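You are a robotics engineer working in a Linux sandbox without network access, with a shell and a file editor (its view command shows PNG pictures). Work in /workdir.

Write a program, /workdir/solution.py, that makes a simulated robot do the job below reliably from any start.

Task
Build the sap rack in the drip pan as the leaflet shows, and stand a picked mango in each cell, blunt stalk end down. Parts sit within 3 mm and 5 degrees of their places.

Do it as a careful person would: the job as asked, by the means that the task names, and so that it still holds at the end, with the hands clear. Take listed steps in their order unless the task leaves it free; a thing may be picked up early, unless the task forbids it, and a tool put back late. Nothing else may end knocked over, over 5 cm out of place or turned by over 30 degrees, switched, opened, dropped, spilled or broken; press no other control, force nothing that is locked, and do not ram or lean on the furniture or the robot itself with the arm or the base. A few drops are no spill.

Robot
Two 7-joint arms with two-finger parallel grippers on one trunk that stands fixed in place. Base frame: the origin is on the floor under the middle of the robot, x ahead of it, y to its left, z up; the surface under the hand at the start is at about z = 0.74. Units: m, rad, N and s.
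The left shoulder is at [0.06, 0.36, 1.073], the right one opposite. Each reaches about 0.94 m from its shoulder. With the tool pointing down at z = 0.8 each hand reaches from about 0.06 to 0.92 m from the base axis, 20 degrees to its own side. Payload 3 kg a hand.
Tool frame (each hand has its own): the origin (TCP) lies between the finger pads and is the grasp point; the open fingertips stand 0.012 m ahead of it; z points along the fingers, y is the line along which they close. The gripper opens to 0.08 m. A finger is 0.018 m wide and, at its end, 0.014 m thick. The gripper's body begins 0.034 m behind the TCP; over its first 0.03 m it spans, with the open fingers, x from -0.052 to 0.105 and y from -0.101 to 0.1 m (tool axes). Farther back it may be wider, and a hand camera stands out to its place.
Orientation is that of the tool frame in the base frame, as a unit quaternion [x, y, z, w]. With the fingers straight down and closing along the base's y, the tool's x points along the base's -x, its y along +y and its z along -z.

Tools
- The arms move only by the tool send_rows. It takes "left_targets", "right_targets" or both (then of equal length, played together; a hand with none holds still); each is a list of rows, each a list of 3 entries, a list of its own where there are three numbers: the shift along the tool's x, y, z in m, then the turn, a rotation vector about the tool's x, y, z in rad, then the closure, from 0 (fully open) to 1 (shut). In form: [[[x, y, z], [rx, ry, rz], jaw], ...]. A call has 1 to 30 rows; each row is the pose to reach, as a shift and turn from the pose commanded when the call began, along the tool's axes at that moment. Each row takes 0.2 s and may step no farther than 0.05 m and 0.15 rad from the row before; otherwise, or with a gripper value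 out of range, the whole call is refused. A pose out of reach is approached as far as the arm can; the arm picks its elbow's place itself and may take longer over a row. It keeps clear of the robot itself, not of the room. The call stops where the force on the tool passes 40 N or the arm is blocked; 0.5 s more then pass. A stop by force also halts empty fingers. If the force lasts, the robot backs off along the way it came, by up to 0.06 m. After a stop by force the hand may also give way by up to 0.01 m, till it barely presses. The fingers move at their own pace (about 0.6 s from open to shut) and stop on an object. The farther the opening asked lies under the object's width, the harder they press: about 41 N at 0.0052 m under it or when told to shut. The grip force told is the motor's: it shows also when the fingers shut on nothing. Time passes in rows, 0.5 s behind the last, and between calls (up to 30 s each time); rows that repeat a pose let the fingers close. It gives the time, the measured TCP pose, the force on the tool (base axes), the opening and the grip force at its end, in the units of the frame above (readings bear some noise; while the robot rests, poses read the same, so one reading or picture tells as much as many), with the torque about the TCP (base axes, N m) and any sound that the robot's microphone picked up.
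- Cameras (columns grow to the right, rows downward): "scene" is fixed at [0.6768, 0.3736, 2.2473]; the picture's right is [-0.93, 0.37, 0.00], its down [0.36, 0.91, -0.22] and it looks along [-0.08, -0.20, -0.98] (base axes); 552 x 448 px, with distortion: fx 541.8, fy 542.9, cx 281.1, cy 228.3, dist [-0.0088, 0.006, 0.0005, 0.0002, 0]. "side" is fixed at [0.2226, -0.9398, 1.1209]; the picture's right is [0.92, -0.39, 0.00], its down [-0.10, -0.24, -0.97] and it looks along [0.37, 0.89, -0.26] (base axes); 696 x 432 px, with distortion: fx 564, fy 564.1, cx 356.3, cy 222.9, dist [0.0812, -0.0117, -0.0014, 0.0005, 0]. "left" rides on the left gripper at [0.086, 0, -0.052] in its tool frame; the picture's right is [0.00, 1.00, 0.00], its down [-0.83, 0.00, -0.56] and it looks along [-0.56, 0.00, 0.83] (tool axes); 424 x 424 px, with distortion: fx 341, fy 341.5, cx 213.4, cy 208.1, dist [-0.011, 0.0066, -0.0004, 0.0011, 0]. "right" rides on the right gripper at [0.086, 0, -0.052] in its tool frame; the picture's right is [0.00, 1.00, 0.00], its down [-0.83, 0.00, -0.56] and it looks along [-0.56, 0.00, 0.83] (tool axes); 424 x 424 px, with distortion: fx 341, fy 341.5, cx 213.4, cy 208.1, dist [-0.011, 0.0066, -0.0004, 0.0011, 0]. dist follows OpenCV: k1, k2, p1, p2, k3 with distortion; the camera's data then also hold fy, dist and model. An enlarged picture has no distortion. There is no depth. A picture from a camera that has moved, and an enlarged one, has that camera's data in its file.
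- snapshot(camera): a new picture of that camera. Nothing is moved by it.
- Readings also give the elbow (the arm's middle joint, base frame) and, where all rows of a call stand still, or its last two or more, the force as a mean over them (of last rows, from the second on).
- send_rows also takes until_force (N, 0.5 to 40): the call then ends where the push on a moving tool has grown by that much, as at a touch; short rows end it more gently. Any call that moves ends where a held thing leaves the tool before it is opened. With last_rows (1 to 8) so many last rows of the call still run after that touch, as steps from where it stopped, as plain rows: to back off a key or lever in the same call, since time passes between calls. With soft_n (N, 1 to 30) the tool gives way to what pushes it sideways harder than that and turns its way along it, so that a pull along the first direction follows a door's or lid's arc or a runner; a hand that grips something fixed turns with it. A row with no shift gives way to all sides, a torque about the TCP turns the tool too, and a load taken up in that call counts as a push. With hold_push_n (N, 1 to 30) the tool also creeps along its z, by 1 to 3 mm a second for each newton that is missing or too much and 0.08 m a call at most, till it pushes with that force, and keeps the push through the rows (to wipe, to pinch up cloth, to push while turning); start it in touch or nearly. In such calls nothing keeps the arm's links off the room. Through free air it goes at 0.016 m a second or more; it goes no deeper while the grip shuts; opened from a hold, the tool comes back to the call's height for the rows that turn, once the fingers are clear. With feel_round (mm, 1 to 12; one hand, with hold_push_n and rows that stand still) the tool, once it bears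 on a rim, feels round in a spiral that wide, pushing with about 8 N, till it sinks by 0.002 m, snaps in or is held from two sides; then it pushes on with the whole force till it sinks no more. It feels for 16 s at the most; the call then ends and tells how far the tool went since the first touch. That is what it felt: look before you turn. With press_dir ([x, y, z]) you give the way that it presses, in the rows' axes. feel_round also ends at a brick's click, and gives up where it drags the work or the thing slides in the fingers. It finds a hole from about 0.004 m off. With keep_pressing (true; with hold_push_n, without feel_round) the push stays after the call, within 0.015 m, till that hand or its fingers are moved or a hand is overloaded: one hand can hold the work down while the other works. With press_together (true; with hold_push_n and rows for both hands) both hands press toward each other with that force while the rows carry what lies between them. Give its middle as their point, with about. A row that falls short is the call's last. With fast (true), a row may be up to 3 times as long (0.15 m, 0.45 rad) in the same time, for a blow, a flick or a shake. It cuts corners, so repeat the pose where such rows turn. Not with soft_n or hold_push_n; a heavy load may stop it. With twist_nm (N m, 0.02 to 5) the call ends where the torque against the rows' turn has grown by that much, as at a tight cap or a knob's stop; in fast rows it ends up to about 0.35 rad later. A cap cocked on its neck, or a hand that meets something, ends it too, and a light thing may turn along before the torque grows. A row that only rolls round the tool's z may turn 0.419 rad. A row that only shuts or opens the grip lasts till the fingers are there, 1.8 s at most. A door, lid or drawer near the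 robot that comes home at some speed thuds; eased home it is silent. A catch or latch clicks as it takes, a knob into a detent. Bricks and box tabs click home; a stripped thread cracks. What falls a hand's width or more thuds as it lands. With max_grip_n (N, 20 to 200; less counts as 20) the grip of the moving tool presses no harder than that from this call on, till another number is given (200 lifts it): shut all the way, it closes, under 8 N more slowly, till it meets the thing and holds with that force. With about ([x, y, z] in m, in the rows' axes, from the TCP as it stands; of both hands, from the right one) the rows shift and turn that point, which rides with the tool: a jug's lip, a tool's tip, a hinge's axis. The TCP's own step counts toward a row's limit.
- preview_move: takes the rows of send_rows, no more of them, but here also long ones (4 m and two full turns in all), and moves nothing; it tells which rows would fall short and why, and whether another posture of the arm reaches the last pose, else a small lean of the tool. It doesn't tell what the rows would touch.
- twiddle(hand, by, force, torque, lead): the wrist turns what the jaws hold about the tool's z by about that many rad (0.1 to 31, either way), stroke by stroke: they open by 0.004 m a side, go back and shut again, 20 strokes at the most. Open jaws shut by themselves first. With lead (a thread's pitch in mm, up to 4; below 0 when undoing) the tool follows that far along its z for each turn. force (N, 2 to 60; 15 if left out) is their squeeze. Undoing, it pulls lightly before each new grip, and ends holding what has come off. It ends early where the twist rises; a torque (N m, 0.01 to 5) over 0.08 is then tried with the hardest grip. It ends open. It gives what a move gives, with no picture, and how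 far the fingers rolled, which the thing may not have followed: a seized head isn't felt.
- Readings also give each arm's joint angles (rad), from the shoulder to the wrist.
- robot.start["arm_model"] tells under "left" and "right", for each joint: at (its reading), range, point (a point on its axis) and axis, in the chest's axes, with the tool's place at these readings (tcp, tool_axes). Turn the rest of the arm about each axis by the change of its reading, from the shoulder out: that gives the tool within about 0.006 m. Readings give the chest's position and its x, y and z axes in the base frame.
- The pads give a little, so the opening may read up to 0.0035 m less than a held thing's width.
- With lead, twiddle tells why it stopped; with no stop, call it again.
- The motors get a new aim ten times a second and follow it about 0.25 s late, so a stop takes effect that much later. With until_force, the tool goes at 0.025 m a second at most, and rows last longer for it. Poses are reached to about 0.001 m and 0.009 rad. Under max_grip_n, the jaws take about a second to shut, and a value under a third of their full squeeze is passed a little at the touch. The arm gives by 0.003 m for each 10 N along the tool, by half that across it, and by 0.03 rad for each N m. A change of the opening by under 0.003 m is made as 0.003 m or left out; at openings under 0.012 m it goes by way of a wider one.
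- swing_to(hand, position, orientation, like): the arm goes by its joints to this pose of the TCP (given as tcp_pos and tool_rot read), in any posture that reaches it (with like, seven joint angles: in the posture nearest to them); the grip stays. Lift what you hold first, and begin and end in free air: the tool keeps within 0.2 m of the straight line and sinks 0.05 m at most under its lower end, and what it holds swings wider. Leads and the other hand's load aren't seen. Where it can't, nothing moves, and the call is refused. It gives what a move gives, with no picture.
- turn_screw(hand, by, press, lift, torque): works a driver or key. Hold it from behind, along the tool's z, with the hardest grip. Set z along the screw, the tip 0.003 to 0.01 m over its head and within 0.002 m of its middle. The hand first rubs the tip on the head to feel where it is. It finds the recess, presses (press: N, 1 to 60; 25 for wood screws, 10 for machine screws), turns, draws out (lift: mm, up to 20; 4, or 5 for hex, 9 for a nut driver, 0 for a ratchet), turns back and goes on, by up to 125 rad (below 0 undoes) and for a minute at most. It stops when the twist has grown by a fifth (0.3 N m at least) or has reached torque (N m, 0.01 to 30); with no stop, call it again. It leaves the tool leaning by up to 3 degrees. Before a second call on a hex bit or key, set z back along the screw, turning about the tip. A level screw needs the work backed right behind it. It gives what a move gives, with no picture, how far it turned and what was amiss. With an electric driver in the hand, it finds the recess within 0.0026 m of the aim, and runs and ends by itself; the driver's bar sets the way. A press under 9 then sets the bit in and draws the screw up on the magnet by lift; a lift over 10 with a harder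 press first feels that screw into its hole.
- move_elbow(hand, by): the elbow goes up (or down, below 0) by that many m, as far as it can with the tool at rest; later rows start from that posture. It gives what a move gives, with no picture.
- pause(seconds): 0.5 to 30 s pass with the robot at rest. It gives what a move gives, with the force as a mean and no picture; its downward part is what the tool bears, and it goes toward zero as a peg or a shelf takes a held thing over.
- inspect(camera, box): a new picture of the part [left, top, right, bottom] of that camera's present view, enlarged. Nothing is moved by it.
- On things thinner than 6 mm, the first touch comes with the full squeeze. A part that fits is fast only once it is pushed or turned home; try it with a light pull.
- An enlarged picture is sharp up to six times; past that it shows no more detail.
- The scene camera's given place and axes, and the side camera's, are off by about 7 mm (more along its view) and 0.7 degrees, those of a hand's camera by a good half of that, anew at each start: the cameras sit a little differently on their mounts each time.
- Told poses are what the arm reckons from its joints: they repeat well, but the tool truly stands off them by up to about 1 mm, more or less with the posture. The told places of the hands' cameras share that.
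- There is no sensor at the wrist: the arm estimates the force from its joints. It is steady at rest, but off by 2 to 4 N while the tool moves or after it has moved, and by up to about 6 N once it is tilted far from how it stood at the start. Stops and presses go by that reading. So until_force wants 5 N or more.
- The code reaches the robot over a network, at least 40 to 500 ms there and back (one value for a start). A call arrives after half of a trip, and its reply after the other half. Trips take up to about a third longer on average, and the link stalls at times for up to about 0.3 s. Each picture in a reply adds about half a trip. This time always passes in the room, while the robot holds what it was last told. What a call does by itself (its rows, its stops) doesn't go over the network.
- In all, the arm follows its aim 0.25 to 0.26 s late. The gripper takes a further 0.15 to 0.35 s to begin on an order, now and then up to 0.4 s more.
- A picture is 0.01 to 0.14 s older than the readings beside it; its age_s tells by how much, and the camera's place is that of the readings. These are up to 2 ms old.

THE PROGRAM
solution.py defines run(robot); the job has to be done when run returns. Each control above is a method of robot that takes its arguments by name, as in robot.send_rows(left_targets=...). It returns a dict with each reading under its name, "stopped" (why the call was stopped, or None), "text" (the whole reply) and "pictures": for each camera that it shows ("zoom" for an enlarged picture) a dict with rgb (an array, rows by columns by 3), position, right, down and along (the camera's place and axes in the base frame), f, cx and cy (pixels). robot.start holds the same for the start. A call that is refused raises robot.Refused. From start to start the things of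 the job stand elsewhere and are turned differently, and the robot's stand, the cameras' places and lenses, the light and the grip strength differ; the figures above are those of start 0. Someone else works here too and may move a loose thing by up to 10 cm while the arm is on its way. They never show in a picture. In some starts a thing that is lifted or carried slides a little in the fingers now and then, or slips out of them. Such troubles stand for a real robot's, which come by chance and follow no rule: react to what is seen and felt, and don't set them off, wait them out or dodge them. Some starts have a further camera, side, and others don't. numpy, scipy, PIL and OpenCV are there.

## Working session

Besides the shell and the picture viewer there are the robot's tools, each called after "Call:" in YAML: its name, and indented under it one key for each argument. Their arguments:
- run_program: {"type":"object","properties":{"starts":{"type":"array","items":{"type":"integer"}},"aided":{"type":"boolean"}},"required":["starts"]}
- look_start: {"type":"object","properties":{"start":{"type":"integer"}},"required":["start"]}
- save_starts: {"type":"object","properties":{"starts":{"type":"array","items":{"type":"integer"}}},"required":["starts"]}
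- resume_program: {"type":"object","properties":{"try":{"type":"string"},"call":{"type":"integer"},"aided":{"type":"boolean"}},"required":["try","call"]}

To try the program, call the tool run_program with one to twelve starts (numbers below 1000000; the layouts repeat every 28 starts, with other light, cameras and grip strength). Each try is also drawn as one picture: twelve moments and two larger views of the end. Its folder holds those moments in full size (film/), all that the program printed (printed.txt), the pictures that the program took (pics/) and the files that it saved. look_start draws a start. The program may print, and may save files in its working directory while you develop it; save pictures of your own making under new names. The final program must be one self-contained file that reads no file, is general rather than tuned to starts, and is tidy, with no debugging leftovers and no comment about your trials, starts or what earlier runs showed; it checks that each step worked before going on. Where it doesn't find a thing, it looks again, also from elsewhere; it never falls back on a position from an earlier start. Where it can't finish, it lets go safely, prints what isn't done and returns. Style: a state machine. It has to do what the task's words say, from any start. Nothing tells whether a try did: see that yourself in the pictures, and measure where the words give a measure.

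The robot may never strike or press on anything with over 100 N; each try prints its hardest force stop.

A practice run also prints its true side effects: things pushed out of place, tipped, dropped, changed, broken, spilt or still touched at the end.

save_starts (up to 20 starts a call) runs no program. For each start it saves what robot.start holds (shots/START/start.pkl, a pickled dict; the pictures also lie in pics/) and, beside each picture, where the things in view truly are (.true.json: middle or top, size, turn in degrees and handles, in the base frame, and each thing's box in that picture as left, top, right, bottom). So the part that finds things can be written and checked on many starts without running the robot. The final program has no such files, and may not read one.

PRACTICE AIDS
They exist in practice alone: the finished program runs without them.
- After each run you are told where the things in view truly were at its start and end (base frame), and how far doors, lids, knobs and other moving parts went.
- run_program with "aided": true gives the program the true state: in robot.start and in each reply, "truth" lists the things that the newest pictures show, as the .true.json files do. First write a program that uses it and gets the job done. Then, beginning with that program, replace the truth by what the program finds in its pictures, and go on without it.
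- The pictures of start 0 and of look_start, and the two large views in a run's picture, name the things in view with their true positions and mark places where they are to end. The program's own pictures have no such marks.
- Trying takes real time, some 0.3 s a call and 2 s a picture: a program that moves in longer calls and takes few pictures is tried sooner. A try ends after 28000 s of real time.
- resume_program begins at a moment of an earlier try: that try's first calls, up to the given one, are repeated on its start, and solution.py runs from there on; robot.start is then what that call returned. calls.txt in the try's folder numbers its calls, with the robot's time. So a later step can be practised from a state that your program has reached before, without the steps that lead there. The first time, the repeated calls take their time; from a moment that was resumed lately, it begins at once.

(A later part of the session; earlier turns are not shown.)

```bash
cd /workdir; cat src/e_room.py
```

```text
# ---------------------------------------------------------------- planning

HOVER = 0.13
TOUCH = 8           # N
HALVES = (0, np.pi)
MEETING_PLACE = shift(0.48, 0, TABLE + 0.32)
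AWKWARD = 7.0       # costs of plans
NO_WAY = 50.0


@dataclass
class Grip:
    """The tool's pose in a thing's frame, the width between the fingers (0: shut), and their play round it."""
    frame: np.ndarray
    width: float
    play: float
    cost: float = 0.0
    askew: np.ndarray = None    # the pose in which the fingers come down, if closing them turns the thing

    def on(self, body, height=0.0):
        """The tool's pose on the thing, or drawn up so far from it without scraping a flat part's sides."""
        if self.askew is not None:
            return shift(z=height) @ body.pose @ self.askew
        tool = body.pose @ self.frame
        return shift(*height * unit(UP - tool[2, 1] * tool[:3, 1])) @ tool


@dataclass
class Goal:
    """Where a thing is to go: a pose on a base (None: the table), and which seat of the rack that is."""
    base: Body
    frame: np.ndarray
    seat: int = None
    cost: float = 0.0

    @property
    def pose(self):
        return self.frame if self.base is None else self.base.pose @ self.frame

    @property
    def resting(self):
        """The thing's pose once it has been let go."""
        return self.pose if self.base else lying_mango(*self.frame[:2, 3], heading(self.frame), self.frame[2, 2] < 0)


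@dataclass
class Plan:
    """An arm takes a thing by a grip and brings it to a goal, if it has one."""
    arm: Arm
    body: Body
    grip: Grip
    goal: Goal
    over_thing: np.ndarray      # the postures above the two ends
    over_goal: np.ndarray
    cost: float


def across_mango(x, lean, flip, under, yaw, roll):
    """The tool's pose with the fingers on both sides of a mango, and the mango's width between them."""
    frame = (shift(x * MM) @ turn(z=5 * DEG) @ turn(x=under) @ turn(z=yaw * DEG) @ turn(x=roll * DEG)
             @ shift(z=0.3 * abs(roll) * MM) @ turn(y=-lean * DEG) @ POINT_DOWN @ turn(z=flip))
    skin = apply(inverse(frame), MANGO.pieces[0][0].points)
    between = skin[(abs(skin[:, ::2] - (0, MM)) < (9 * MM, 8 * MM)).all(axis=1), 1]
    return frame @ shift(y=(between.min() + between.max()) / 2), np.ptp(between)


def mango_grip(x, lean, flip, under, yaw=0, roll=0):
    """Fingers that come down askew turn a mango half way into line. Taken near its tip, it swings or slides."""
    frame, width = across_mango(x, lean, flip, under, yaw / 2, roll)
    askew, breadth = across_mango(x, lean, flip, under, yaw, roll)
    return Grip(frame, width, breadth - width + 12 * MM, (x / 15) ** 4 / 2 + (yaw / 14) ** 2 + abs(roll) / 6, askew)


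def mango_grips(slanted):
    if slanted:
        ways = [mango_grip(*way) for way in product(
            (0, -16, -26), (-20, 0, 20, 38, 48), HALVES, HALVES, span(33, 11), (0, -10, 10, -18, 18))]
        return [way for way in ways if way.width + way.play < Arm.WIDE + 2 * MM]
    stances = ((48, np.pi), (38, np.pi), (26, np.pi), (10, np.pi), (20, 0), (5, 0))
    return [replace(mango_grip(x, lean, flip, under), cost=cost)
            for (x, cost), (lean, flip), under in product(((-15, 0), (-19, 1.5)), stances, HALVES)]


def rod_grips(slanted):
    """The higher grips are for a rod that lies on the table."""
    return [Grip(shift(x * MM) @ turn(y=lean * DEG) @ shift(z=height) @ POINT_DOWN @ turn(z=flip),
                 ROD.thickness, 10 * MM, abs(lean) / 8 + abs(x) / 15 + (height - ROD.grip_height) / MM)
            for x, lean, height, flip in product(span(80 * slanted, 40), span(24, 12),
                                                 (ROD.grip_height, 6.6 * MM), HALVES)]


def face_grips(kind, slanted):
    stances = [(0, 0), (0, 12), (0, 24)]
    if slanted:
        stances += [(x, lean) for x in (20, 44) for lean in (12, 24, 36, 48, 60)]
    return [Grip(shift(side * x * MM, 0, kind.grip_height) @ turn(y=side * lean * DEG) @ POINT_DOWN @ turn(z=flip),
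                 kind.thickness, 10 * MM, min(lean / 8, 2 + lean / 24))
            for (x, lean), side, flip in product(stances, (-1, 1), HALVES) if lean or side > 0]


def by_fingers(kind, ways):
    """Those of the grips in which only the fingers meet the thing."""
    hand = np.array([row for row in hand_balls(0, 1) if row[2] < -0.03])
    return [way for way in ways
            if distances(apply(way.frame, hand[:, :3]), hand[:, 3], kind.slabs, floor=-1) > -0.5 * MM]


@cache
def grips(kind, slanted=False):
    """The ways to hold a sort of thing. Slanted grips are for awkward places."""
    ways = mango_grips(slanted) if kind is MANGO else rod_grips(slanted) if kind is ROD else face_grips(kind, slanted)
    return by_fingers(kind, ways)


@cache
def tip_grips():
    """The ways to take a mango that stands deep in its cell. They serve to turn it, not to carry it."""
    return by_fingers(MANGO, [replace(mango_grip(x, lean, flip, under), cost=(-26 - x) / 5) for x, lean, flip, under
                              in product((-26, -32), (0, 20, 38, 48, 60), HALVES, HALVES)])


def foot_grips(kind):
    """The ways to take a flat part that stands on its head."""
    headlong = shift(z=kind.corners[:, 2].max()) @ turn(y=np.pi)
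    return [replace(way, frame=headlong @ way.frame) for way in grips(kind, slanted=True)]


@cache
def edge_grips(kind):
    """The ways to take a part that lies flat, off its middle and with the fingertips short of its lower face.

    An end plate is too wide for the hand, so one finger's corner goes into a deep slot.
    """
    if kind is PLATE:
        stances = [(17 + 3.7 * np.cos(2 * lean * DEG) * np.sign(lean), lean, 3.7 * abs(np.sin(2 * lean * DEG)))
                   for lean in (45, -45, 32, -32)]
    elif kind is RAIL:
        stances = [(x, lean, 4.2) for x in (52, 88, 35, 110) for lean in (20, 0)]
    else:
        stances = [(49, 20, 4.2), (40, 0, 4.2), (29, 20, 4.2), (20, 0, 4.2)]
    width = (35 if kind is PLATE else 36) * MM
    return [Grip(turn(z=face) @ shift(side * x * MM, (2.5 - depth) * MM, width / 2) @ turn(x=-90 * DEG)
                 @ turn(y=side * lean * DEG) @ shift(-np.sign(side * lean) * 9 * MM, 0, 12.2 * MM) @ POINT_DOWN
                 @ turn(z=flip), width, 10 * MM, rank / 2)
            for (rank, (x, lean, depth)), side, face, flip in product(enumerate(stances), (-1, 1), HALVES, HALVES)]


def presses(body):
    """The ways to set the shut fingertips on a part that lies about flat."""
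    return [Grip(inverse(body.pose) @ shift(*body.middle + x * MM * body.pose[:3, 0] + 16 * MM * UP) @ turn(z=yaw * DEG)
                 @ turn(y=lean * DEG) @ POINT_DOWN, 0, 0, (abs(x) + abs(lean)) / 15)
            for x, yaw, lean in product((0, -42, 42), range(0, 360, 30), (0, -20, 20))]


def hemmed_in(kind, seat, free):
    """Whether a seat is an empty cell between two mangoes, while only these seats are free."""
    taken = set(range(len(kind.seats))) - set(free)
    return kind is MANGO and seat in free and {seat - 1, seat + 1} <= taken


class Room:
    """The things on the table, and the ways of the arms among them."""

    def __init__(self, arms, bodies=()):
        self.arms, self.bodies = arms, list(bodies)

    def all(self, kind):
        return [body for body in self.bodies if body.kind is kind]

    @property
    def pan(self):
        return self.all(PAN)[0]

    def add(self, body):
        self.bodies.append(body)
        if body.base:
            body.base.riders.append(body)

    def forget(self, body):
        body.rebase(None)
        self.bodies.remove(body)

    def missing(self, kind):
        return len(self.all(kind)) < len(kind.seats)

    def is_new(self, body):
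        """Whether it is not just a known thing seen once more."""
        return all(np.linalg.norm(body.middle - other.middle) > 0.015 for other in self.all(body.kind))

    def loose(self, kind):
        return [body for body in self.all(kind) if body.seat is None]

    def free_seats(self, kind):
        taken = [body.seat for body in self.all(kind)]
        return [seat for seat in range(len(kind.seats)) if seat not in taken]

    def steps_left(self):
        return [kind for kind in LEAFLET_ORDER if self.free_seats(kind)]

    def locked(self, kind):
        """Whether parts of a later step are in, so that those of this kind can no longer be moved."""
        return any(body.seat is not None for later in LEAFLET_ORDER[LEAFLET_ORDER.index(kind) + 1:-1]
                   for body in self.all(later))

    def seat_goals(self, kind, seats):
        """The ways round that a thing can sit. A mango set across the one diagonal of its cell slumps.

        Between two mangoes the fingers can't get all the way down, so there it is let go a little higher.
        """
        free = self.free_seats(kind)
        return [Goal(self.pan, shift(z=rise * MM) @ spun(kind.seats[seat], angle * DEG), seat,
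                     cost + 5 * ramp(abs(angle % 180 - 135), 48, 10))
                for seat in seats for angle in range(0, 360, 15 if kind is MANGO else 180)
                for rise, cost in (((24, 0), (36, 3)) if hemmed_in(kind, seat, free) else ((0, 0),))]

    def store_of(self, kind):
        return next(body for body in self.bodies if kind in dict(STORES.get(body.kind, ())))

    def empty_slots(self, kind, *leaving):
        """The frames in its store that could take a part of this kind."""
        store = self.store_of(kind)
        slabs = self.slabs(store, *leaving)
        return [frame for meant, frame in STORES[store.kind] if (meant is ROD) == (kind is ROD)
                and distances(apply(store.pose @ frame, kind.balls[:, :3]), 0, slabs) > 6 * MM]

    def slabs(self, *without):
        """The bulk of what is on the table, leaving out these bodies."""
        return [piece for body in self.bodies if body.base not in self.arms and body not in without
                for piece in body.slabs]

    def clearance(self, body):
        """How far the middle of a thing is from all else on the table."""
        return distances(body.middle[None], 0, self.slabs(body), floor=0)

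    def obstacles(self, arm):
        """The same with the other arm's load."""
        return self.slabs() + [piece for body in arm.other.riders for piece in body.slabs]

    def rate(self, arm, tools, openings, slabs):
        """The cost of coming straight down to each tool pose (inf: no way), and the posture above it."""
        tools, shut = np.array(tools), hand_balls(0, arm.side)
        balls = shut + np.multiply.outer(openings, hand_balls(1, arm.side) - shut)
        centres = np.einsum("nij,nkj->nki", tools[:, :3, :3], balls[..., :3]) + tools[:, None, :3, 3]
        wrists = tools[:, :3, 3] - 0.21 * tools[:, :3, 2]
        usable = np.linalg.norm(wrists - arm.shoulder, axis=1) < 0.83
        room = np.full(len(tools), 0.02)
        for rise in (0, 0.012, 0.025, 0.04, 0.06):
            room[usable] = np.minimum(room[usable], distances(centres[usable] + rise * UP, shut[:, 3], slabs))
            usable &= room > 0.5 * MM
        costs, postures = np.full(len(tools), np.inf), np.zeros((len(tools), 7))
        if usable.any():
            low, low_cost = arm.chain.solve(tools[usable])
            high, high_cost = arm.chain.follow(shift(z=HOVER) @ tools[usable], low)
            apart = np.min([distances(*arm.links(low), slabs),
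                            distances(*arm.balls(low, arm.WIDE), arm.other.parked, floor=0),
                            distances(*arm.balls(high, arm.WIDE), arm.other.parked)], axis=0)
            costs[usable] = (np.maximum(low_cost, high_cost) + arm.reluctance(high)
                             + 6 * ramp(room[usable], 6 * MM, 0) ** 2
                             + np.where(apart > 0.01, 4 * ramp(apart, 0.05, 0.01), np.inf))
            postures[usable] = high
        return costs, postures

    def plan(self, body, goals, ways=None):
        """The easiest way to bring the thing to one of the goals, or None."""
        if not goals:
            return None
        slabs, best = self.slabs(body), None
        held = isinstance(body.base, Arm)
        if held:
            ways = [Grip(inverse(body.frame), body.base.opening, 10 * MM)]
        ways = ways or grips(body.kind, slanted=goals[0].seat is None)
        for arm in [body.base] if held else self.arms:
            costs, over_thing = np.zeros(1), [None]
            if not held:
                costs, over_thing = self.rate(arm, [way.on(body) for way in ways],
                                              [way.width + way.play for way in ways], slabs)
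            costs += [way.cost for way in ways]
            pairs = [(i, goal) for i in np.argsort(costs)[:16] if np.isfinite(costs[i]) for goal in goals]
            if not pairs:
                continue
            totals, over_goal = self.rate(arm, [goal.pose @ ways[i].frame for i, goal in pairs],
                                          [ways[i].width + 7 * MM for i, _ in pairs], slabs)
            totals += [costs[i] + goal.cost for i, goal in pairs]
            k = totals.argmin()
            if totals[k] < (best.cost if best else np.inf):
                i, goal = pairs[k]
                best = Plan(arm, body, ways[i], goal, over_thing[i], over_goal[k], totals[k])
        return best

    def foreseen(self, kind, filled=()):
        """The room once the steps before this kind's are done and these of its seats are filled."""
        later = Room(self.arms, [b for b in self.bodies if b.kind not in LEAFLET_ORDER or b.seat is not None])
        for earlier in LEAFLET_ORDER[:LEAFLET_ORDER.index(kind)]:
            later.bodies += [Body(earlier, earlier.seats[seat], self.pan) for seat in self.free_seats(earlier)]
        later.bodies += [Body(kind, kind.seats[seat], self.pan) for seat in filled]
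        return later

    def cost_to_seat(self, body, seats, filled=()):
        plan = self.foreseen(body.kind, filled).plan(body, self.seat_goals(body.kind, seats))
        return plan.cost if plan else NO_WAY

    def next_move(self, kind):
        """Plan to fill the next seat from one end of the rack, with a thing that the later seats can spare."""
        loose, free = self.loose(kind), self.free_seats(kind)
        first = ([body for body in loose if body.base in self.arms]
                 or [body for body in loose if body.base is self.pan] or loose)
        orders, options = [free, free[::-1]][:len(free)], []
        gapless = [seats for seats in orders
                   if not any(hemmed_in(kind, seat, seats[i:]) for i, seat in enumerate(seats))]
        for seats in gapless or orders:
            plans = [self.plan(body, self.seat_goals(kind, seats[:1])) if body in first else None for body in loose]
            costs = [[plan.cost if plan else NO_WAY * (1 if body in first else 10)
                      for body, plan in zip(loose, plans)]]
            costs += [[min(self.cost_to_seat(body, [seats[i]], seats[:i]), 2 * AWKWARD) for body in loose]
                      for i in range(1, len(loose))]
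            rows, columns = linear_sum_assignment(costs)
            options.append((np.array(costs)[rows, columns].sum(), loose[columns[0]], plans[columns[0]], seats[:1]))
        _, body, plan, seats = min(options, key=lambda option: option[0])
        if plan is None:
            return next(filter(None, (self.detour(other, seats) for other in [body] + first)), None)
        return plan.cost > AWKWARD and self.detour(body, seats, plan.cost) or plan

    def straightening(self, mango):
        """Plan to turn a mango upright within its cell, by a short way."""
        turns = [(gap(goal.frame, mango.frame)[1], goal) for goal in self.seat_goals(MANGO, [mango.seat])]
        goals = [replace(goal, cost=goal.cost + 3 * angle) for angle, goal in turns if angle < 42 * DEG]
        return self.plan(mango, goals, tip_grips())

    def free_spots(self, body):
        """Places on the table with room for a thing; the best come first."""
        back = self.all(LEAFLET)[0].pose[0, 3]
        spots = grid(back - np.arange(0.16, 0.5, 0.08), self.pan.pose[1, 3] + span(0.48, 0.08), [TABLE + 0.05])
        room = distances(spots[:, None], 0, self.slabs(body), floor=0)
        merit = np.minimum(room, 0.14) - 0.1 * np.linalg.norm(spots - body.pose[:3, 3], axis=1)
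        return spots[[i for i in np.argsort(-merit) if room[i] > 0.09][:15], :2]

    def spare_places(self, body):
        """The empty slots of its store or, for a mango, free spots on the table."""
        if body.kind is not MANGO:
            return [Goal(self.store_of(body.kind), spun(frame, angle))
                    for frame, angle in product(self.empty_slots(body.kind, body), HALVES)]
        attitude = turn(x=np.pi * (body.pose[2, 2] < 0))
        if body.base in self.arms:      # the hand stays upright, however the mango has turned in it
            tool = inverse(body.frame)
            lean = np.clip(np.arcsin(tool[0, 2]), -20 * DEG, 20 * DEG)
            attitude = shift(tool[0, 3]) @ turn(y=-lean) @ POINT_DOWN @ turn(z=np.pi * (tool[0, 0] > 0)) @ body.frame
        return [Goal(None, lying_mango(x, y, np.arctan2(y - arm.shoulder[1], x), False) @ attitude)
                for x, y in self.free_spots(body) for arm in self.arms]

    def detour(self, body, seats, least=NO_WAY):
        """Plan to put a thing down at a place from where it gets to one of the seats at less than this cost."""
        best = None
        for goal in self.spare_places(body):
            plan = self.plan(body, [goal])
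            onward = plan and self.cost_to_seat(Body(body.kind, goal.resting), seats)
            if plan and plan.cost + onward < least:
                best, least = plan, plan.cost + onward
                if onward < AWKWARD / 2:
                    break
        return best

    def rescue(self, body):
        """Plan to bring a fallen part to its seat or its store; failing that, to get it off the table at all."""
        due = self.free_seats(body.kind) if body.kind is self.steps_left()[0] else []
        seats = self.seat_goals(body.kind, due)
        plan = (self.plan(body, seats) or self.plan(body, self.spare_places(body))
                or self.plan(body, seats, grips(body.kind, slanted=True)))
        if plan or body.kind is ROD:
            return plan
        return self.pick_up(body, self.slabs(body)) or self.drag_clear(body)

    def pick_up(self, body, slabs):
        """Plan to take a flat part in a way that only serves to pass it to the other hand."""
        ways, plans = edge_grips(body.kind) + foot_grips(body.kind), []
        for arm in self.arms:
            costs, postures = self.rate(arm, [way.on(body, 2.5 * MM) for way in ways],
                                        [way.width + way.play for way in ways], slabs)
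            plans += [Plan(arm, body, way, None, posture, None, cost + way.cost)
                      for way, posture, cost in zip(ways, postures, costs) if np.isfinite(cost)]
        return min(plans, key=lambda plan: plan.cost, default=None)

    def drag_clear(self, body):
        """Plan to draw a part that lies about flat to a place where the fingers can get at its edges."""
        normal = body.pose[:3, 1] * np.sign(body.pose[2, 1])
        if normal[2] < np.cos(40 * DEG):
            return None
        foot = (*body.middle[:2], body.corners[:, 2].min() + body.kind.thickness / 2)
        flat = shift(*foot) @ turn(*np.cross(normal, UP)) @ shift(*-body.middle) @ body.pose
        slabs, centres, goals = self.slabs(body), apply(body.pose, body.kind.balls[:, :3]), []
        for length, bearing in product((0.03, 0.06, 0.09), np.arange(0, 360, 30) * DEG):
            way = length * np.array([np.cos(bearing), np.sin(bearing), 0])
            room = distances(centres + np.linspace(0 * way, way, 20)[:, None], 0, slabs, floor=0)
            onward = (room.min() > min(room[0], 4 * MM) - 2 * MM
                      and self.pick_up(Body(body.kind, shift(*way) @ flat), slabs))
            if onward:
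                goals.append(Goal(None, shift(*way) @ body.pose, cost=onward.cost + 20 * length))
        return self.plan(body, goals, presses(body))

    def second_grip(self, body):
        """The best grip for the free hand on a held part, clear of the hand that holds it."""
        giver, ways = body.base, grips(body.kind, slanted=True)
        held, free = hand_balls(giver.opening + 0.01, giver.side), hand_balls(0.025, -giver.side)
        rooms = np.array([min(clearance((apply(body.frame @ way.frame @ shift(z=-back), free[:, :3]), free[:, 3]),
                                        (held[:, :3], held[:, 3])) for back in (0, 0.02, 0.05)) for way in ways])
        costs = [way.cost for way in ways] + 8 * ramp(rooms, 0.02, 0.005) + np.where(rooms > 0.005, 0, np.inf)
        if not np.isfinite(costs.min()):
            raise Setback(f"the other hand has no room to take the {body.kind.name}")
        return ways[costs.argmin()]

    def meet(self, body, grip):
        """Bring a held part into free air, and the other hand up to it, ready to take it by this grip."""
        giver, taker = body.base, body.base.other
        places = np.array([MEETING_PLACE @ turn(z=yaw) @ turn(y=pitch) @ turn(x=roll) for yaw, pitch, roll
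                           in grid(range(0, 360, 30), (-30, 0, 30), (-75, -45, -15, 15, 45, 75)) * DEG])
        costs, postures = 0, []
        for arm, tools in ((giver, places @ inverse(body.frame)), (taker, places @ grip.frame)):
            near, near_cost = arm.chain.solve(tools)
            far, far_cost = arm.chain.follow(tools @ shift(z=-HOVER), near)
            crossed = ramp(arm.side * (tools @ shift(z=-2 * HOVER))[:, 1, 3], 0.12, 0)
            costs = costs + np.maximum(near_cost, far_cost) + arm.reluctance(far) + 2 * AWKWARD * crossed
            postures.append(np.stack([near, far], axis=1))
        for i in [i for i in np.argsort(costs) if np.isfinite(costs[i])]:
            giving, taking = postures[0][i, :1], postures[1][i]
            balls = giver.balls(giving, giver.opening, giver.load()), taker.balls(taking, taker.opening)
            if min(*clearance(balls[0], taker.links(taking)), *clearance(balls[1], giver.links(giving)),
                   *distances(*balls[0], self.slabs()), *distances(*balls[1], self.slabs())) > 0.05:
                self.travel(giver, giving[0])
                self.travel(taker, taking[1])
                return
        raise Setback(f"the hands can't meet to pass the {body.kind.name}")

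    def route(self, arm, posture):
        """The postures by which the arm gets to this one, over whatever stands in the way.

        An empty hand's way may cross the other arm: with no stop there, the robot itself goes round it.
        """
        slabs, load, chain = self.obstacles(arm), arm.load(), arm.chain
        other = arm.other.balls(arm.other.joints[None], arm.other.opening)

        def room(start, end):
            centres, radii = arm.balls(np.linspace(start, end, 40), arm.opening, load)
            return min(distances(centres, radii, slabs).min(), clearance((centres, radii), other).min() if load else 1)

        ends = np.array([arm.joints, posture])
        least = min(0.034, *(room(end, end) for end in ends)) - 4 * MM
        for wanted, (rise, back) in product((0.06, least) if load else (least,),
                                            ((0, 0), (0.06, 0), (0.12, 0.04), (0.2, 0.1), (0.3, 0.2))):
            up, over = ends if not rise else np.clip(
                chain.follow(shift(-back, 0, rise) @ chain.forward(ends)[0], ends)[0],
                chain.low + 0.15, chain.high - 0.15)
            legs = [(ends[0], up, least), (up, over, wanted), (over, posture, least)]
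            legs = [(a, b, needed) for a, b, needed in legs if abs(b - a).max() > 0.02]
            if all(room(a, b) > needed for a, b, needed in legs):
                stops = [stop for a, b, _ in legs for stop in np.linspace(a, b, int(abs(b - a).max() / 1.5) + 2)[1:]]
                return [stop for stop in stops[:-1]
                        if load or clearance(arm.balls(stop[None], arm.opening), other).min() > 0.03] + stops[-1:]
        raise NoWay(f"the {arm.name} arm has no clear way")

    def travel(self, arm, posture):
        try:
            for stop in self.route(arm, posture):
                arm.swing(stop)
        except Setback:
            arm.grudges.append((posture, 2 * AWKWARD))
            raise

    def visit(self, arm, tools, costs=0.0, reserved=()):
        """Take the arm to the easiest of the tool poses. Gives whether any could be reached."""
        postures, strain = arm.chain.solve(np.array(tools))
        balls, other = arm.balls(postures, arm.opening, arm.load()), arm.other.bulk(arm.other.joints)
        room = distances(*balls, self.obstacles(arm) + other + list(reserved))
        passing = np.min([distances(*arm.balls(between, arm.opening), other)
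                          for between in np.linspace(arm.joints, postures, 9)[1:-1]], axis=0)
        costs = (costs + strain + 0.2 * abs(postures - arm.joints).max(axis=1) + 6 * ramp(passing, 0.02, -0.06)
                 + np.where(room > 0.03, 2 * ramp(room, 0.08, 0.03), np.inf))
        for _ in range(3):
            best = (costs + arm.reluctance(postures)).argmin()
            if not np.isfinite(costs[best]):
                break
            try:
                self.travel(arm, postures[best])
                return True
            except NoWay:
                costs[best] = np.inf
        return False

    def watch(self, holder, point):
        """Bring the other camera to where it sees the holder's load from the side, down to this point."""
        arm, tools, costs = holder.other, [], []
        lowered = holder.chain.follow((shift(z=-HOVER) @ holder.pose)[None], holder.joints[None])[0][0]
        centres, radii = holder.links(np.array([holder.joints, lowered]))
        for bearing, dip, roll in product(range(0, 360, 15), (15, 30, 45), range(0, 360, 90)):
            camera = turn(z=bearing * DEG) @ turn(x=-(90 + dip) * DEG) @ turn(z=roll * DEG)
            squareness = abs(camera[:3, 2] @ holder.pose[:3, 1])
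            tool = arm.aim(camera @ inverse(arm.mount), point + HOVER / 3 * UP, 0.38)
            sight = np.linspace(point + HOVER / 2 * UP, (tool @ arm.mount)[:3, 3], 8)
            if squareness > 0.45 and (np.linalg.norm(sight[:, None, None] - centres, axis=-1) > radii + 0.04).all():
                tools.append(tool)
                costs.append(8 * (1 - squareness))
        arm.set_opening(arm.WIDE)
        return bool(tools) and self.visit(arm, tools, np.array(costs), holder.bulk(lowered))

    def overlook(self, arm, body, side=0):
        """Bring the camera over a long thing, or to one side of it, so that it lies across the picture."""
        tools, costs = [], []
        for roll, lean in product((-120, -90, -60, 60, 90, 120), (30, 20, 10) if side else (0,)):
            sway = -side * lean * DEG - np.sign(roll) * 28 * DEG * abs(side)
            rotation = turn(z=heading(body.pose)) @ turn(x=sway) @ turn(z=roll * DEG) @ POINT_DOWN
            tools.append(arm.aim(rotation, body.pose[:3, 3] + 0.06 * UP, 0.34 if side else 0.3))
            costs.append(abs(side) * (abs(roll) == 90) - lean / 10)
        return self.visit(arm, tools, np.array(costs))

    def park(self, arm):
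        """Take the arm to its rest. If it finds no way, the hand first goes a part of it in a straight line."""
        way = (arm.chain.forward(arm.rest[None])[0][0] - arm.pose)[:3, 3]
        if np.linalg.norm(way) > 0.01:
            try:
                self.travel(arm, arm.rest)
            except NoWay:
                arm.line(shift(*0.4 * way) @ arm.pose, 0.01, until_force=2 * TOUCH)
                self.travel(arm, arm.rest)
```

Call:
resume_program:
  try: "052_start194"
  call: 678

```text
start 194: the program ran to its end; ended at 1142 s after 1 calls; force stops 0; side effects: none; picture: runs/054_start194/film.png
truly, at the start (base frame, m): drip pan middle [0.583, 0.016, 0.753], turned 17.0 degrees; end plate middle [0.527, -0.329, 0.795], turned -1.0 degrees; end plate middle [0.526, -0.371, 0.795], turned -1.0 degrees; cell divider middle [0.529, -0.203, 0.766], turned -1.0 degrees; cell divider middle [0.529, -0.245, 0.766], turned -1.0 degrees; cell divider middle [0.528, -0.287, 0.766], turned -1.0 degrees; bearer rod middle [0.524, 0.344, 0.761], turned -109.0 degrees; side rail middle [0.604, 0.317, 0.766], turned -109.0 degrees; bearer rod middle [0.564, 0.331, 0.761], turned -109.0 degrees; side rail middle [0.644, 0.303, 0.766], turned -109.0 degrees; picked mango middle [0.859, -0.266, 0.763], turned 35.0 degrees; picked mango middle [0.689, -0.269, 0.763], turned -16.0 degrees; picked mango middle [0.814, -0.455, 0.763], turned -23.0 degrees; picked mango middle [0.855, 0.036, 0.763], turned -107.0 degrees; plate stand middle [0.528, -0.287, 0.75], turned -91.0 degrees; rail rest middle [0.584, 0.324, 0.751], turned -109.0 degrees
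truly, at the end (base frame, m): drip pan middle [0.583, 0.016, 0.753], turned 17.0 degrees; end plate middle [0.715, 0.057, 0.792], turned 107.0 degrees; end plate middle [0.451, -0.025, 0.792], turned 107.0 degrees; cell divider middle [0.648, 0.036, 0.822], turned 107.0 degrees; cell divider middle [0.583, 0.016, 0.822], turned 107.0 degrees; cell divider middle [0.517, -0.005, 0.822], turned 107.0 degrees; bearer rod middle [0.589, -0.001, 0.784], turned -163.0 degrees; side rail middle [0.593, -0.017, 0.821], turned -163.0 degrees; bearer rod middle [0.577, 0.033, 0.784], turned -163.0 degrees; side rail middle [0.572, 0.049, 0.822], turned -163.0 degrees; picked mango middle [0.489, -0.015, 0.841], turned -61.0 degrees; picked mango middle [0.553, 0.014, 0.836], turned -118.0 degrees; picked mango middle [0.814, -0.455, 0.763], turned -23.0 degrees; picked mango middle [0.675, 0.045, 0.839], turned 33.0 degrees; plate stand middle [0.528, -0.287, 0.75], turned -91.0 degrees
```

Call:
resume_program:
  try: "052_start194"
  call: 700

```text
start 194: the program ran to its end; ended at 1181 s after 1 calls; force stops 0; side effects: none; picture: runs/055_start194/film.png
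truly, at the start (base frame, m): drip pan middle [0.583, 0.016, 0.753], turned 17.0 degrees; end plate middle [0.527, -0.329, 0.795], turned -1.0 degrees; end plate middle [0.526, -0.371, 0.795], turned -1.0 degrees; cell divider middle [0.529, -0.203, 0.766], turned -1.0 degrees; cell divider middle [0.529, -0.245, 0.766], turned -1.0 degrees; cell divider middle [0.528, -0.287, 0.766], turned -1.0 degrees; bearer rod middle [0.524, 0.344, 0.761], turned -109.0 degrees; side rail middle [0.604, 0.317, 0.766], turned -109.0 degrees; bearer rod middle [0.564, 0.331, 0.761], turned -109.0 degrees; side rail middle [0.644, 0.303, 0.766], turned -109.0 degrees; picked mango middle [0.859, -0.266, 0.763], turned 35.0 degrees; picked mango middle [0.689, -0.269, 0.763], turned -16.0 degrees; picked mango middle [0.814, -0.455, 0.763], turned -23.0 degrees; picked mango middle [0.855, 0.036, 0.763], turned -107.0 degrees; plate stand middle [0.528, -0.287, 0.75], turned -91.0 degrees; rail rest middle [0.584, 0.324, 0.751], turned -109.0 degrees
truly, at the end (base frame, m): drip pan middle [0.583, 0.016, 0.753], turned 17.0 degrees; end plate middle [0.715, 0.057, 0.792], turned 107.0 degrees; end plate middle [0.451, -0.025, 0.792], turned 107.0 degrees; cell divider middle [0.648, 0.036, 0.822], turned 107.0 degrees; cell divider middle [0.583, 0.016, 0.822], turned 107.0 degrees; cell divider middle [0.517, -0.005, 0.822], turned 107.0 degrees; bearer rod middle [0.589, -0.001, 0.784], turned -163.0 degrees; side rail middle [0.593, -0.017, 0.821], turned -163.0 degrees; bearer rod middle [0.577, 0.033, 0.784], turned -163.0 degrees; side rail middle [0.572, 0.049, 0.822], turned -163.0 degrees; picked mango middle [0.489, -0.015, 0.841], turned -61.0 degrees; picked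 mango middle [0.553, 0.014, 0.836], turned -118.0 degrees; picked mango middle [0.808, -0.225, 0.763], turned -37.0 degrees; picked mango middle [0.675, 0.045, 0.839], turned 33.0 degrees; plate stand middle [0.528, -0.287, 0.75], turned -91.0 degrees; leaflet middle [1.056, -0.005, 0.873], turned -88.0 degrees
```

```bash
cd /workdir; sed -n 676,765p runs/052_start194/calls.txt | cut -c1-170; grep -n "" runs/052_start194/debug.txt | tail -120 | cut -c1-200
```

```text
676 1138.5 s swing_to
677 1139.6 s send_rows
678 1139.8 s inspect
679 1141.6 s send_rows
680 1141.8 s inspect
681 1143.1 s send_rows
682 1144.0 s send_rows
683 1145.0 s send_rows
684 1147.5 s send_rows
685 1148.4 s send_rows
686 1149.3 s send_rows
687 1150.3 s send_rows
688 1152.3 s send_rows
689 1154.0 s send_rows
690 1155.7 s send_rows
691 1158.2 s swing_to
692 1159.1 s send_rows
693 1165.2 s send_rows
694 1167.2 s send_rows
695 1169.5 s send_rows
696 1171.0 s send_rows
697 1173.4 s send_rows
698 1175.8 s swing_to
699 1178.0 s swing_to
700 1179.0 s send_rows
701 1179.2 s inspect
702 1180.9 s send_rows
703 1181.1 s inspect
704 1182.4 s send_rows
705 1183.3 s send_rows
706 1184.2 s send_rows
707 1186.6 s send_rows
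708 1187.5 s send_rows
709 1188.4 s send_rows
710 1189.4 s send_rows
711 1191.7 s send_rows
712 1193.6 s send_rows
713 1195.5 s send_rows
714 1197.0 s swing_to
715 1199.2 s swing_to
716 1201.5 s swing_to
717 1202.9 s swing_to
718 1203.8 s send_rows
719 1205.3 s send_rows
720 1208.6 s swing_to
721 1208.8 s inspect
722 1209.1 s inspect
723 1211.2 s send_rows
724 1211.3 s inspect
725 1211.7 s inspect
726 1213.3 s send_rows
727 1214.3 s send_rows
728 1215.2 s send_rows
729 1221.3 s send_rows
730 1222.8 s send_rows
731 1225.3 s send_rows
732 1227.1 s send_rows
733 1227.3 s inspect
734 1227.6 s inspect
735 1230.7 s swing_to
736 1233.1 s swing_to
737 1233.3 s inspect
738 1240.0 s swing_to
739 1241.9 s send_rows
740 1245.7 s swing_to
741 1247.3 s send_rows
742 1247.5 s inspect
743 1249.7 s send_rows
744 1249.9 s inspect
745 1251.6 s send_rows
746 1252.5 s send_rows
747 1253.3 s send_rows
748 1255.8 s send_rows
749 1256.8 s send_rows
750 1257.6 s send_rows
751 1258.5 s send_rows
752 1262.3 s send_rows
753 1263.8 s send_rows
754 1266.1 s send_rows
755 1268.4 s send_rows
756 1270.0 s send_rows
757 1270.2 s inspect
758 1272.2 s swing_to
759 1272.3 s inspect
760 1276.5 s send_rows
761 1279.2 s swing_to
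762 1281.8 s swing_to
763 1282.0 s inspect
764 1284.5 s swing_to
765 1286.7 s swing_to
1094:[796] fit672 mango share 0.37 moved [ 0.73 -3.98  0.69  0.9  -2.27 -5.29] at [489.76 -10.67 843.21] -78.7
1095:[796] fit673 mango share 0.36 moved [-0.36 -1.45  1.22 -0.18 -2.06 -0.99] at [483.77 -10.52 841.28] -82.1
1096:[796] fit674 mango share 0.26 moved [ 1.47 -0.65  0.48  2.64 -1.02 -1.32] at [484.4  -10.74 840.27] -81.1
1097:[796] fit675 mango share 0.41 moved [ -0.51  -1.53  -2.13 -10.26   0.44  -2.4 ] at [490.51  -8.78 844.27] -76.3
1098:[796] fit676 mango share 0.69 moved [ -2.15   2.68  -1.76 -19.96  -2.9    4.56] at [490.39 -13.49 840.23] -95.6
1099:[796] fit677 mango share 0.71 moved [-1.    3.21  0.07 14.66  3.01  6.04] at [491.1  -14.65 840.39] -92.7
1100:[796] fit678 mango share 0.31 moved [-1.61  1.47  0.92  2.7  -0.46 -0.21] at [486.   -11.08 838.23] -115.8
1101:[796] fit679 mango share 0.39 moved [-0.69 -1.15  4.24  1.21 -6.24 -2.32] at [489.46 -11.81 841.78] -97.6
1102:[796] SEAT mango 0 [ 7.    1.61 -3.95] [ 6.78 25.11]
1103:[796] fit680 mango share 0.76 moved [-0.17  0.36  0.38 -1.55 -0.69 -0.14] at [623.75  24.85 837.78] -166.5
1104:[796] fit681 mango share 0.77 moved [-0.01  0.15  0.02 -0.28 -0.07  0.19] at [623.86  24.75 837.78] -165.4
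1105:[796] fit682 mango share 0.48 moved [-0.16 -3.43  1.25  0.32 -3.34 -6.77] at [622.16  26.96 835.49] -98.1
1106:[796] fit683 mango share 0.46 moved [ 0.55 -3.77 -0.9   4.57  2.08 -7.02] at [622.59  25.25 837.27] -68.2
1107:[796] fit684 mango share 0.39 moved [ 0.11 -0.81  1.54  4.26 -1.54 -2.14] at [617.99  31.29 837.64] 48.7
1108:[796] fit685 mango share 0.34 moved [  0.76   0.08   0.9  -10.76  -1.32  -0.9 ] at [622.99  32.09 842.55] -143.4
1109:[796] fit686 mango share 0.74 moved [ -0.32   1.09  -0.17 -19.95  -1.23  -2.28] at [622.46  26.59 837.76] 172.4
1110:[796] fit687 mango share 0.81 moved [-0.29  0.42  0.73  7.14 -3.06 -0.45] at [624.    24.75 837.79] -163.8
1111:[796] fit688 mango share 0.54 moved [-1.19  2.1   5.54 14.14 -6.27  2.99] at [623.97  24.92 837.01] -149.5
1112:[796] fit689 mango share 0.37 moved [ 3.68 -1.62  1.02  0.23  0.41 -8.56] at [617.64  25.48 837.84] -127.9
1113:[796] SEAT mango 2 [ 8.83 -2.08 -6.02] [ 9.28 38.07]
1114:[796]    drip pan None [582.62  14.92 740.34] 17.3 up 1.0
1115:[796]    plate stand None [ 528.01 -285.9   740.79] -1.0 up 1.0
1116:[796]    end plate 0 [450.87 -26.11 745.65] 107.3 up 1.0
1117:[796]    end plate 1 [714.38  55.99 745.03] 107.3 up 1.0
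1118:[796]    cell divider 0 [516.81  -5.35 804.5 ] 107.3 up 1.0
1119:[796]    cell divider 1 [582.69  15.18 804.34] 107.3 up 1.0
1120:[796]    cell divider 2 [648.57  35.7  804.18] 107.3 up 1.0
1121:[796]    rail rest None [584.29 323.58 740.84] -108.7 up 1.0
1122:[796]    bearer rod 0 [587.72  -1.13 784.4 ] 17.3 up 1.0
1123:[796]    bearer rod 1 [577.61  31.33 784.28] 17.3 up 1.0
1124:[796]    side rail 0 [592.95 -17.76 804.46] 17.3 up 1.0
1125:[796]    side rail 1 [572.43  48.11 804.22] 17.3 up 1.0
1126:[796]    leaflet None [962.22  -9.18 740.22] -87.8 up 1.0
1127:[796]    mango 3 [674.9   45.29 837.9 ] 51.9 up 0.2
1128:[796]    mango 1 [551.12  14.53 836.3 ] -122.7 up 0.3
1129:[796]    mango 0 [490.79 -14.17 840.23] -90.5 up 0.1
1130:[796]    mango 2 [624.    24.75 837.79] -163.8 up 0.1
1131:[796] == choose cpu 266s real 1138s
1132:[796] == inspect cpu 266s real 1138s
1133:[797] left at [499.1 167.3 981. ] F [0.3 2.1 1.2] w 0.08 g 0.0
1134:[805] fit690 drip pan share 0.71 moved [ 0.08  0.52 -0.28  0.01 -0.02 -0.15] at [582.54  15.44 740.06] 17.2
1135:[805] fit691 drip pan share 0.17 moved [ 1.09  0.5  -0.5   0.02 -0.05 -0.11] at [577.78  13.94 739.85] 17.2
1136:[805] fit692 drip pan share 0.19 moved [-0.93  0.45 -0.62  0.   -0.09 -0.12] at [587.32  16.85 739.71] 17.2
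1137:[805] fit693 end plate share 0.59 moved [-0.25  0.4  -0.87  0.02  0.15 -0.08] at [450.37 -25.6  744.46] 107.1
1138:[805] fit694 end plate share 0.58 moved [-0.13  0.08 -0.08  0.03  0.05  0.  ] at [450.34 -25.74 744.38] 107.1
1139:[805] fit695 end plate share 0.58 moved [-0.18  0.37 -3.26  0.01  0.13 -0.08] at [450.38 -25.52 744.56] 107.1
1140:[805] fit696 end plate share 0.62 moved [ 0.03  0.16 -0.46 -0.04  0.05 -0.05] at [450.52 -25.26 744.86] 107.1
1141:[805] fit697 end plate share 0.63 moved [-0.07  0.05 -0.08  0.02  0.02 -0.  ] at [450.36 -25.6  744.48] 107.1
1142:[805] fit698 end plate share 0.80 moved [ 0.47 -0.54 -0.12 -0.34 -0.31  0.09] at [714.78  56.76 744.67] 107.2
1143:[805] fit699 end plate share 0.80 moved [ 0.11 -0.2  -0.07 -0.13 -0.09  0.04] at [714.57  56.32 744.72] 107.2
1144:[805] fit700 end plate share 0.80 moved [ 0.05 -0.05  0.01 -0.04 -0.03  0.  ] at [714.81  56.82 744.68] 107.2
1145:[805] fit701 side rail share 0.60 moved [ 0.23 -0.28 -0.61  0.3  -0.15  0.07] at [593.07 -17.49 803.56] 17.2
1146:[805] fit702 side rail share 0.60 moved [ 0.01  0.   -0.01  0.01 -0.    0.  ] at [593.08 -17.48 803.55] 17.2
1147:[805] fit703 side rail share 0.60 moved [ 0.23 -0.28 -0.61  0.3  -0.15  0.07] at [593.07 -17.49 803.56] 17.2
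1148:[805] fit704 side rail share 0.80 moved [ 0.19 -0.3  -0.48  0.2  -0.14  0.06] at [593.04 -17.52 803.69] 17.2
1149:[805] fit705 side rail share 0.78 moved [ 0.   -0.    0.    0.01 -0.   -0.  ] at [593.07 -17.49 803.56] 17.2
1150:[805] fit706 side rail share 0.56 moved [-0.22 -0.2  -0.56 -0.8  -0.2   0.08] at [572.27  48.39 803.38] 17.2
1151:[805] fit707 side rail share 0.56 moved [-0.01 -0.04 -0.01 -0.06 -0.    0.  ] at [572.28  48.35 803.38] 17.2
1152:[805] fit708 side rail share 0.56 moved [-0.22 -0.2  -0.56 -0.8  -0.2   0.08] at [572.27  48.39 803.38] 17.2
1153:[805] fit709 side rail share 0.76 moved [-0.17  0.04 -0.44 -0.36 -0.17  0.06] at [572.25  48.64 803.5 ] 17.2
1154:[805] fit710 side rail share 0.76 moved [-0.01 -0.02 -0.01 -0.03 -0.    0.  ] at [572.27  48.37 803.38] 17.2
1155:[805] fit711 cell divider share 0.76 moved [-0.22  0.18 -0.19  0.32 -0.07  0.1 ] at [516.56  -4.93 804.  ] 107.3
1156:[805] fit712 cell divider share 0.77 moved [-0.13  0.09 -0.09  0.14 -0.03  0.09] at [516.62  -4.82 804.1 ] 107.2
1157:[805] fit713 cell divider share 0.77 moved [-0.01  0.04 -0.03  0.04 -0.01 -0.01] at [516.53  -4.95 803.97] 107.2
1158:[805] fit714 cell divider share 0.69 moved [ 0.04  0.82  0.08  1.78 -0.29  0.2 ] at [581.79  15.48 804.14] 107.4
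1159:[805] fit715 cell divider share 0.70 moved [ 0.17  0.21  0.04  0.35 -0.14 -0.  ] at [581.55  15.58 804.19] 107.3
1160:[805] fit716 cell divider share 0.69 moved [ 0.08  0.84 -2.29  1.81 -0.3   0.2 ] at [581.77  15.51 804.27] 107.3
1161:[805] fit717 cell divider share 0.69 moved [-0.25 -0.06  0.03  0.25 -0.1   0.15] at [582.73  15.46 804.09] 107.3
1162:[805] fit718 cell divider share 0.70 moved [ 0.02  0.01  0.01  0.02 -0.01 -0.  ] at [581.53  15.59 804.2 ] 107.3
1163:[805] fit719 cell divider share 0.61 moved [ 0.4   0.62  0.18  0.12 -0.48  0.43] at [647.82  36.23 804.11] 107.6
1164:[805] fit720 cell divider share 0.62 moved [ 0.13  0.06 -0.05  0.08 -0.24  0.03] at [647.72  36.34 804.05] 107.6
1165:[805] fit721 cell divider share 0.61 moved [ 0.4   0.62  0.18  0.12 -0.48  0.43] at [647.82  36.23 804.11] 107.6
1166:[805] fit722 cell divider share 0.64 moved [ 0.1   0.4   0.09 -0.06 -0.04  0.26] at [648.12  36.01 804.02] 107.4
1167:[805] fit723 cell divider share 0.64 moved [ 0.01  0.    0.    0.   -0.02 -0.  ] at [647.71  36.35 804.06] 107.6
1168:[805] fit724 mango share 0.59 moved [-0.37 -0.04  0.32 -0.2  -0.83 -0.02] at [675.03  45.75 838.07] 52.4
1169:[805] fit725 mango share 0.59 moved [-0.    0.01  0.03 -0.14 -0.06  0.01] at [675.04  45.77 838.08] 52.5
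1170:[805] fit726 mango share 0.56 moved [  1.23  -0.15   0.23 -18.95   0.94   1.  ] at [675.66  42.26 837.91] 2.6
1171:[805] fit727 mango share 0.59 moved [ 0.91  0.98  1.1   1.14 -0.62  1.16] at [675.02  45.61 838.07] 51.7
1172:[805] fit728 mango share 0.44 moved [ 0.49 -0.18  1.    7.41 -1.02  0.45] at [677.06  41.17 839.67] 30.1
1173:[805] fit729 mango share 0.42 moved [ 0.28 -1.39  1.05  2.18 -1.41 -1.82] at [675.03  41.63 840.16] 67.7
1174:[805] fit730 mango share 0.37 moved [ 0.27 -2.72 -0.45 -0.99 -1.76 -4.91] at [676.92  44.61 838.4 ] 78.3
1175:[805] fit731 mango share 0.47 moved [-0.3  -2.98 -0.98 -2.87 -0.88 -6.33] at [677.06  42.31 835.13] 84.4
1176:[805] fit732 mango share 0.33 moved [ 1.7  -1.9  -2.44  1.52  2.33 -3.37] at [676.95  46.07 835.06] 69.3
1177:[805] fit733 mango share 0.51 moved [ 0.91 -0.69 -1.3  -0.23  1.36 -3.06] at [673.9   42.33 834.02] -27.9
1178:[805] SEAT mango 3 [-7.34  0.44 -5.43] [10.24 43.84]
1179:[805] fit734 mango share 0.78 moved [-0.16  0.23  0.26  2.    0.03 -0.23] at [551.19  14.84 836.22] -123.5
1180:[805] fit735 mango share 0.79 moved [ 0.06 -0.01 -0.    0.35 -0.03  0.07] at [551.17  14.83 836.16] -123.3
1181:[805] fit736 mango share 0.51 moved [-0.4  -4.44  1.17 -0.6   0.46 -3.62] at [550.09  16.69 837.08] -88.6
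1182:[805] fit737 mango share 0.52 moved [ 0.54 -4.79 -0.97  2.37  1.07 -6.46] at [553.44  13.1  835.91] -78.3
1183:[805] fit738 mango share 0.35 moved [ 0.17 -1.81  0.02 -1.25 -0.76 -2.5 ] at [549.38  18.6  836.28] -80.6
1184:[805] fit739 mango share 0.48 moved [ 1.09 -0.13 -0.96 -0.63 -0.28 -2.32] at [554.57  13.52 833.6 ] -86.3
1185:[805] fit740 mango share 0.49 moved [ -0.05  -1.68   1.06 -16.63  -3.68  -3.92] at [548.37  19.37 838.24] -134.7
1186:[805] fit741 mango share 0.79 moved [-1.73 -0.68  0.23 -6.4  -3.07 -1.8 ] at [551.39  14.64 836.05] -121.6
1187:[805] fit742 mango share 0.73 moved [-0.93 -2.01  2.22 25.18 -4.07 -1.69] at [552.78  13.7  836.03] -114.5
1188:[805] fit743 mango share 0.44 moved [  0.28  -0.55  -0.59 -12.15  -1.26  -3.5 ] at [549.08  17.82 834.2 ] -111.7
1189:[805] SEAT mango 1 [ 6.02 11.45 -7.89] [18.96 52.34]
1190:[805] fit744 mango share 0.69 moved [-0.06 -0.55 -0.06  1.21  0.09 -1.23] at [490.29 -12.97 839.92] -97.6
1191:[805] fit745 mango share 0.69 moved [-0.01 -0.11  0.    0.36  0.01 -0.2 ] at [490.22 -12.88 839.93] -98.9
1192:[805] fit746 mango share 0.40 moved [ 0.23 -3.17  0.9  -1.73 -1.56 -5.72] at [489.52 -10.97 843.17] -80.3
1193:[805] fit747 mango share 0.42 moved [ 0.04 -1.56  0.78 -0.6  -2.2  -1.  ] at [483.47 -10.29 840.68] -81.6
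1194:[805] fit748 mango share 0.24 moved [ 1.24 -0.44  0.26  2.72 -0.98 -1.33] at [484.07 -10.23 840.21] -80.7
1195:[805] fit749 mango share 0.44 moved [ -0.43  -0.32  -2.51 -12.42  -0.13  -4.03] at [490.1   -7.28 844.03] -69.0
1196:[805] fit750 mango share 0.71 moved [ -2.08   2.11  -1.72 -16.66  -2.42   3.47] at [489.99 -12.21 839.84] -99.6
1197:[805] fit751 mango share 0.69 moved [-0.99  2.69 -0.29 17.76  3.95  4.78] at [490.6  -13.34 840.02] -97.2
1198:[805] fit752 mango share 0.48 moved [-0.68  0.36  2.15  7.08 -2.75  1.14] at [491.05 -14.31 836.02] -118.7
1199:[805] fit753 mango share 0.37 moved [-0.74 -1.41  3.83  0.6  -5.07 -2.49] at [488.79 -11.06 841.58] -101.0
1200:[805] SEAT mango 0 [ 6.84  2.54 -3.96] [ 4.22 17.02]
1201:[805] fit754 mango share 0.77 moved [-0.16  0.37  0.24  2.42  0.09  0.3 ] at [624.12  24.73 837.67] -162.9
1202:[805] fit755 mango share 0.79 moved [-0.   -0.    0.02  0.5   0.05  0.  ] at [624.11  24.72 837.67] -163.1
1203:[805] fit756 mango share 0.48 moved [-0.2  -3.32  1.34 -0.38 -3.02 -6.55] at [622.13  27.5  835.24] -99.7
1204:[805] fit757 mango share 0.42 moved [ 0.41 -3.49 -1.11  3.8   2.34 -6.53] at [622.16  25.62 837.15] -70.2
1205:[805] fit758 mango share 0.25 moved [-0.85 -0.26 -0.42 -3.58  2.33 -0.69] at [616.33  25.67 836.03] -158.7
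1206:[805] fit759 mango share 0.31 moved [-0.19  0.19  0.55 -8.89 -2.06 -0.26] at [623.3   32.36 843.22] -145.2
1207:[805] fit760 mango share 0.70 moved [ -0.5    2.16  -0.31 -20.53  -1.19  -1.22] at [622.85  26.02 837.61] 177.9
1208:[805] fit761 mango share 0.81 moved [-0.48  0.82  1.    8.19 -3.1  -0.06] at [624.17  24.72 837.68] -162.1
1209:[805] fit762 mango share 0.48 moved [-1.    2.3   4.93  8.02 -6.09  2.57] at [623.85  25.96 836.55] -151.1
1210:[805] fit763 mango share 0.32 moved [ 3.65 -1.2   0.78  1.33  0.75 -7.26] at [617.53  26.37 837.53] -130.1
1211:[805] SEAT mango 2 [ 8.92 -2.49 -5.86] [ 9.07 36.99]
1212:[805] == finish cpu 279s real 1160s
1213:[807] TRUTH plate [138   1  52] y90 t0 h95; plate [-138   -1   52] y90 t0 h95; divider [68  0 82] y90 t0 h37; divider [ 0  0 82] y90 t2 h37; divider [-69  -1  82] y90 t0 h37; rod [  1 -18  44] y-
```

Call:
resume_program:
  try: "052_start194"
  call: 741

```text
start 194: the program ran to its end; ended at 1249 s after 1 calls; force stops 0; side effects: none; picture: runs/056_start194/film.png
truly, at the start (base frame, m): drip pan middle [0.583, 0.016, 0.753], turned 17.0 degrees; end plate middle [0.527, -0.329, 0.795], turned -1.0 degrees; end plate middle [0.526, -0.371, 0.795], turned -1.0 degrees; cell divider middle [0.529, -0.203, 0.766], turned -1.0 degrees; cell divider middle [0.529, -0.245, 0.766], turned -1.0 degrees; cell divider middle [0.528, -0.287, 0.766], turned -1.0 degrees; bearer rod middle [0.524, 0.344, 0.761], turned -109.0 degrees; side rail middle [0.604, 0.317, 0.766], turned -109.0 degrees; bearer rod middle [0.564, 0.331, 0.761], turned -109.0 degrees; side rail middle [0.644, 0.303, 0.766], turned -109.0 degrees; picked mango middle [0.859, -0.266, 0.763], turned 35.0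 degrees; picked mango middle [0.689, -0.269, 0.763], turned -16.0 degrees; picked mango middle [0.814, -0.455, 0.763], turned -23.0 degrees; picked mango middle [0.855, 0.036, 0.763], turned -107.0 degrees; plate stand middle [0.528, -0.287, 0.75], turned -91.0 degrees; rail rest middle [0.584, 0.324, 0.751], turned -109.0 degrees
truly, at the end (base frame, m): drip pan middle [0.583, 0.016, 0.753], turned 17.0 degrees; end plate middle [0.715, 0.057, 0.792], turned 107.0 degrees; end plate middle [0.451, -0.025, 0.792], turned 107.0 degrees; cell divider middle [0.649, 0.036, 0.822], turned 108.0 degrees; cell divider middle [0.583, 0.016, 0.822], turned 107.0 degrees; cell divider middle [0.517, -0.005, 0.822], turned 107.0 degrees; side rail middle [0.593, -0.017, 0.821], turned -163.0 degrees; bearer rod middle [0.577, 0.033, 0.784], turned -163.0 degrees; side rail middle [0.572, 0.049, 0.822], turned -163.0 degrees; picked mango middle [0.489, -0.015, 0.841], turned -70.0 degrees; picked mango middle [0.553, 0.014, 0.836], turned -118.0 degrees; picked mango middle [0.624, 0.022, 0.838], turned 177.0 degrees; picked mango middle [0.675, 0.045, 0.839], turned 35.0 degrees; rail rest middle [0.584, 0.324, 0.751], turned -109.0 degrees; plate stand middle [0.528, -0.287, 0.75], turned -91.0 degrees
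```

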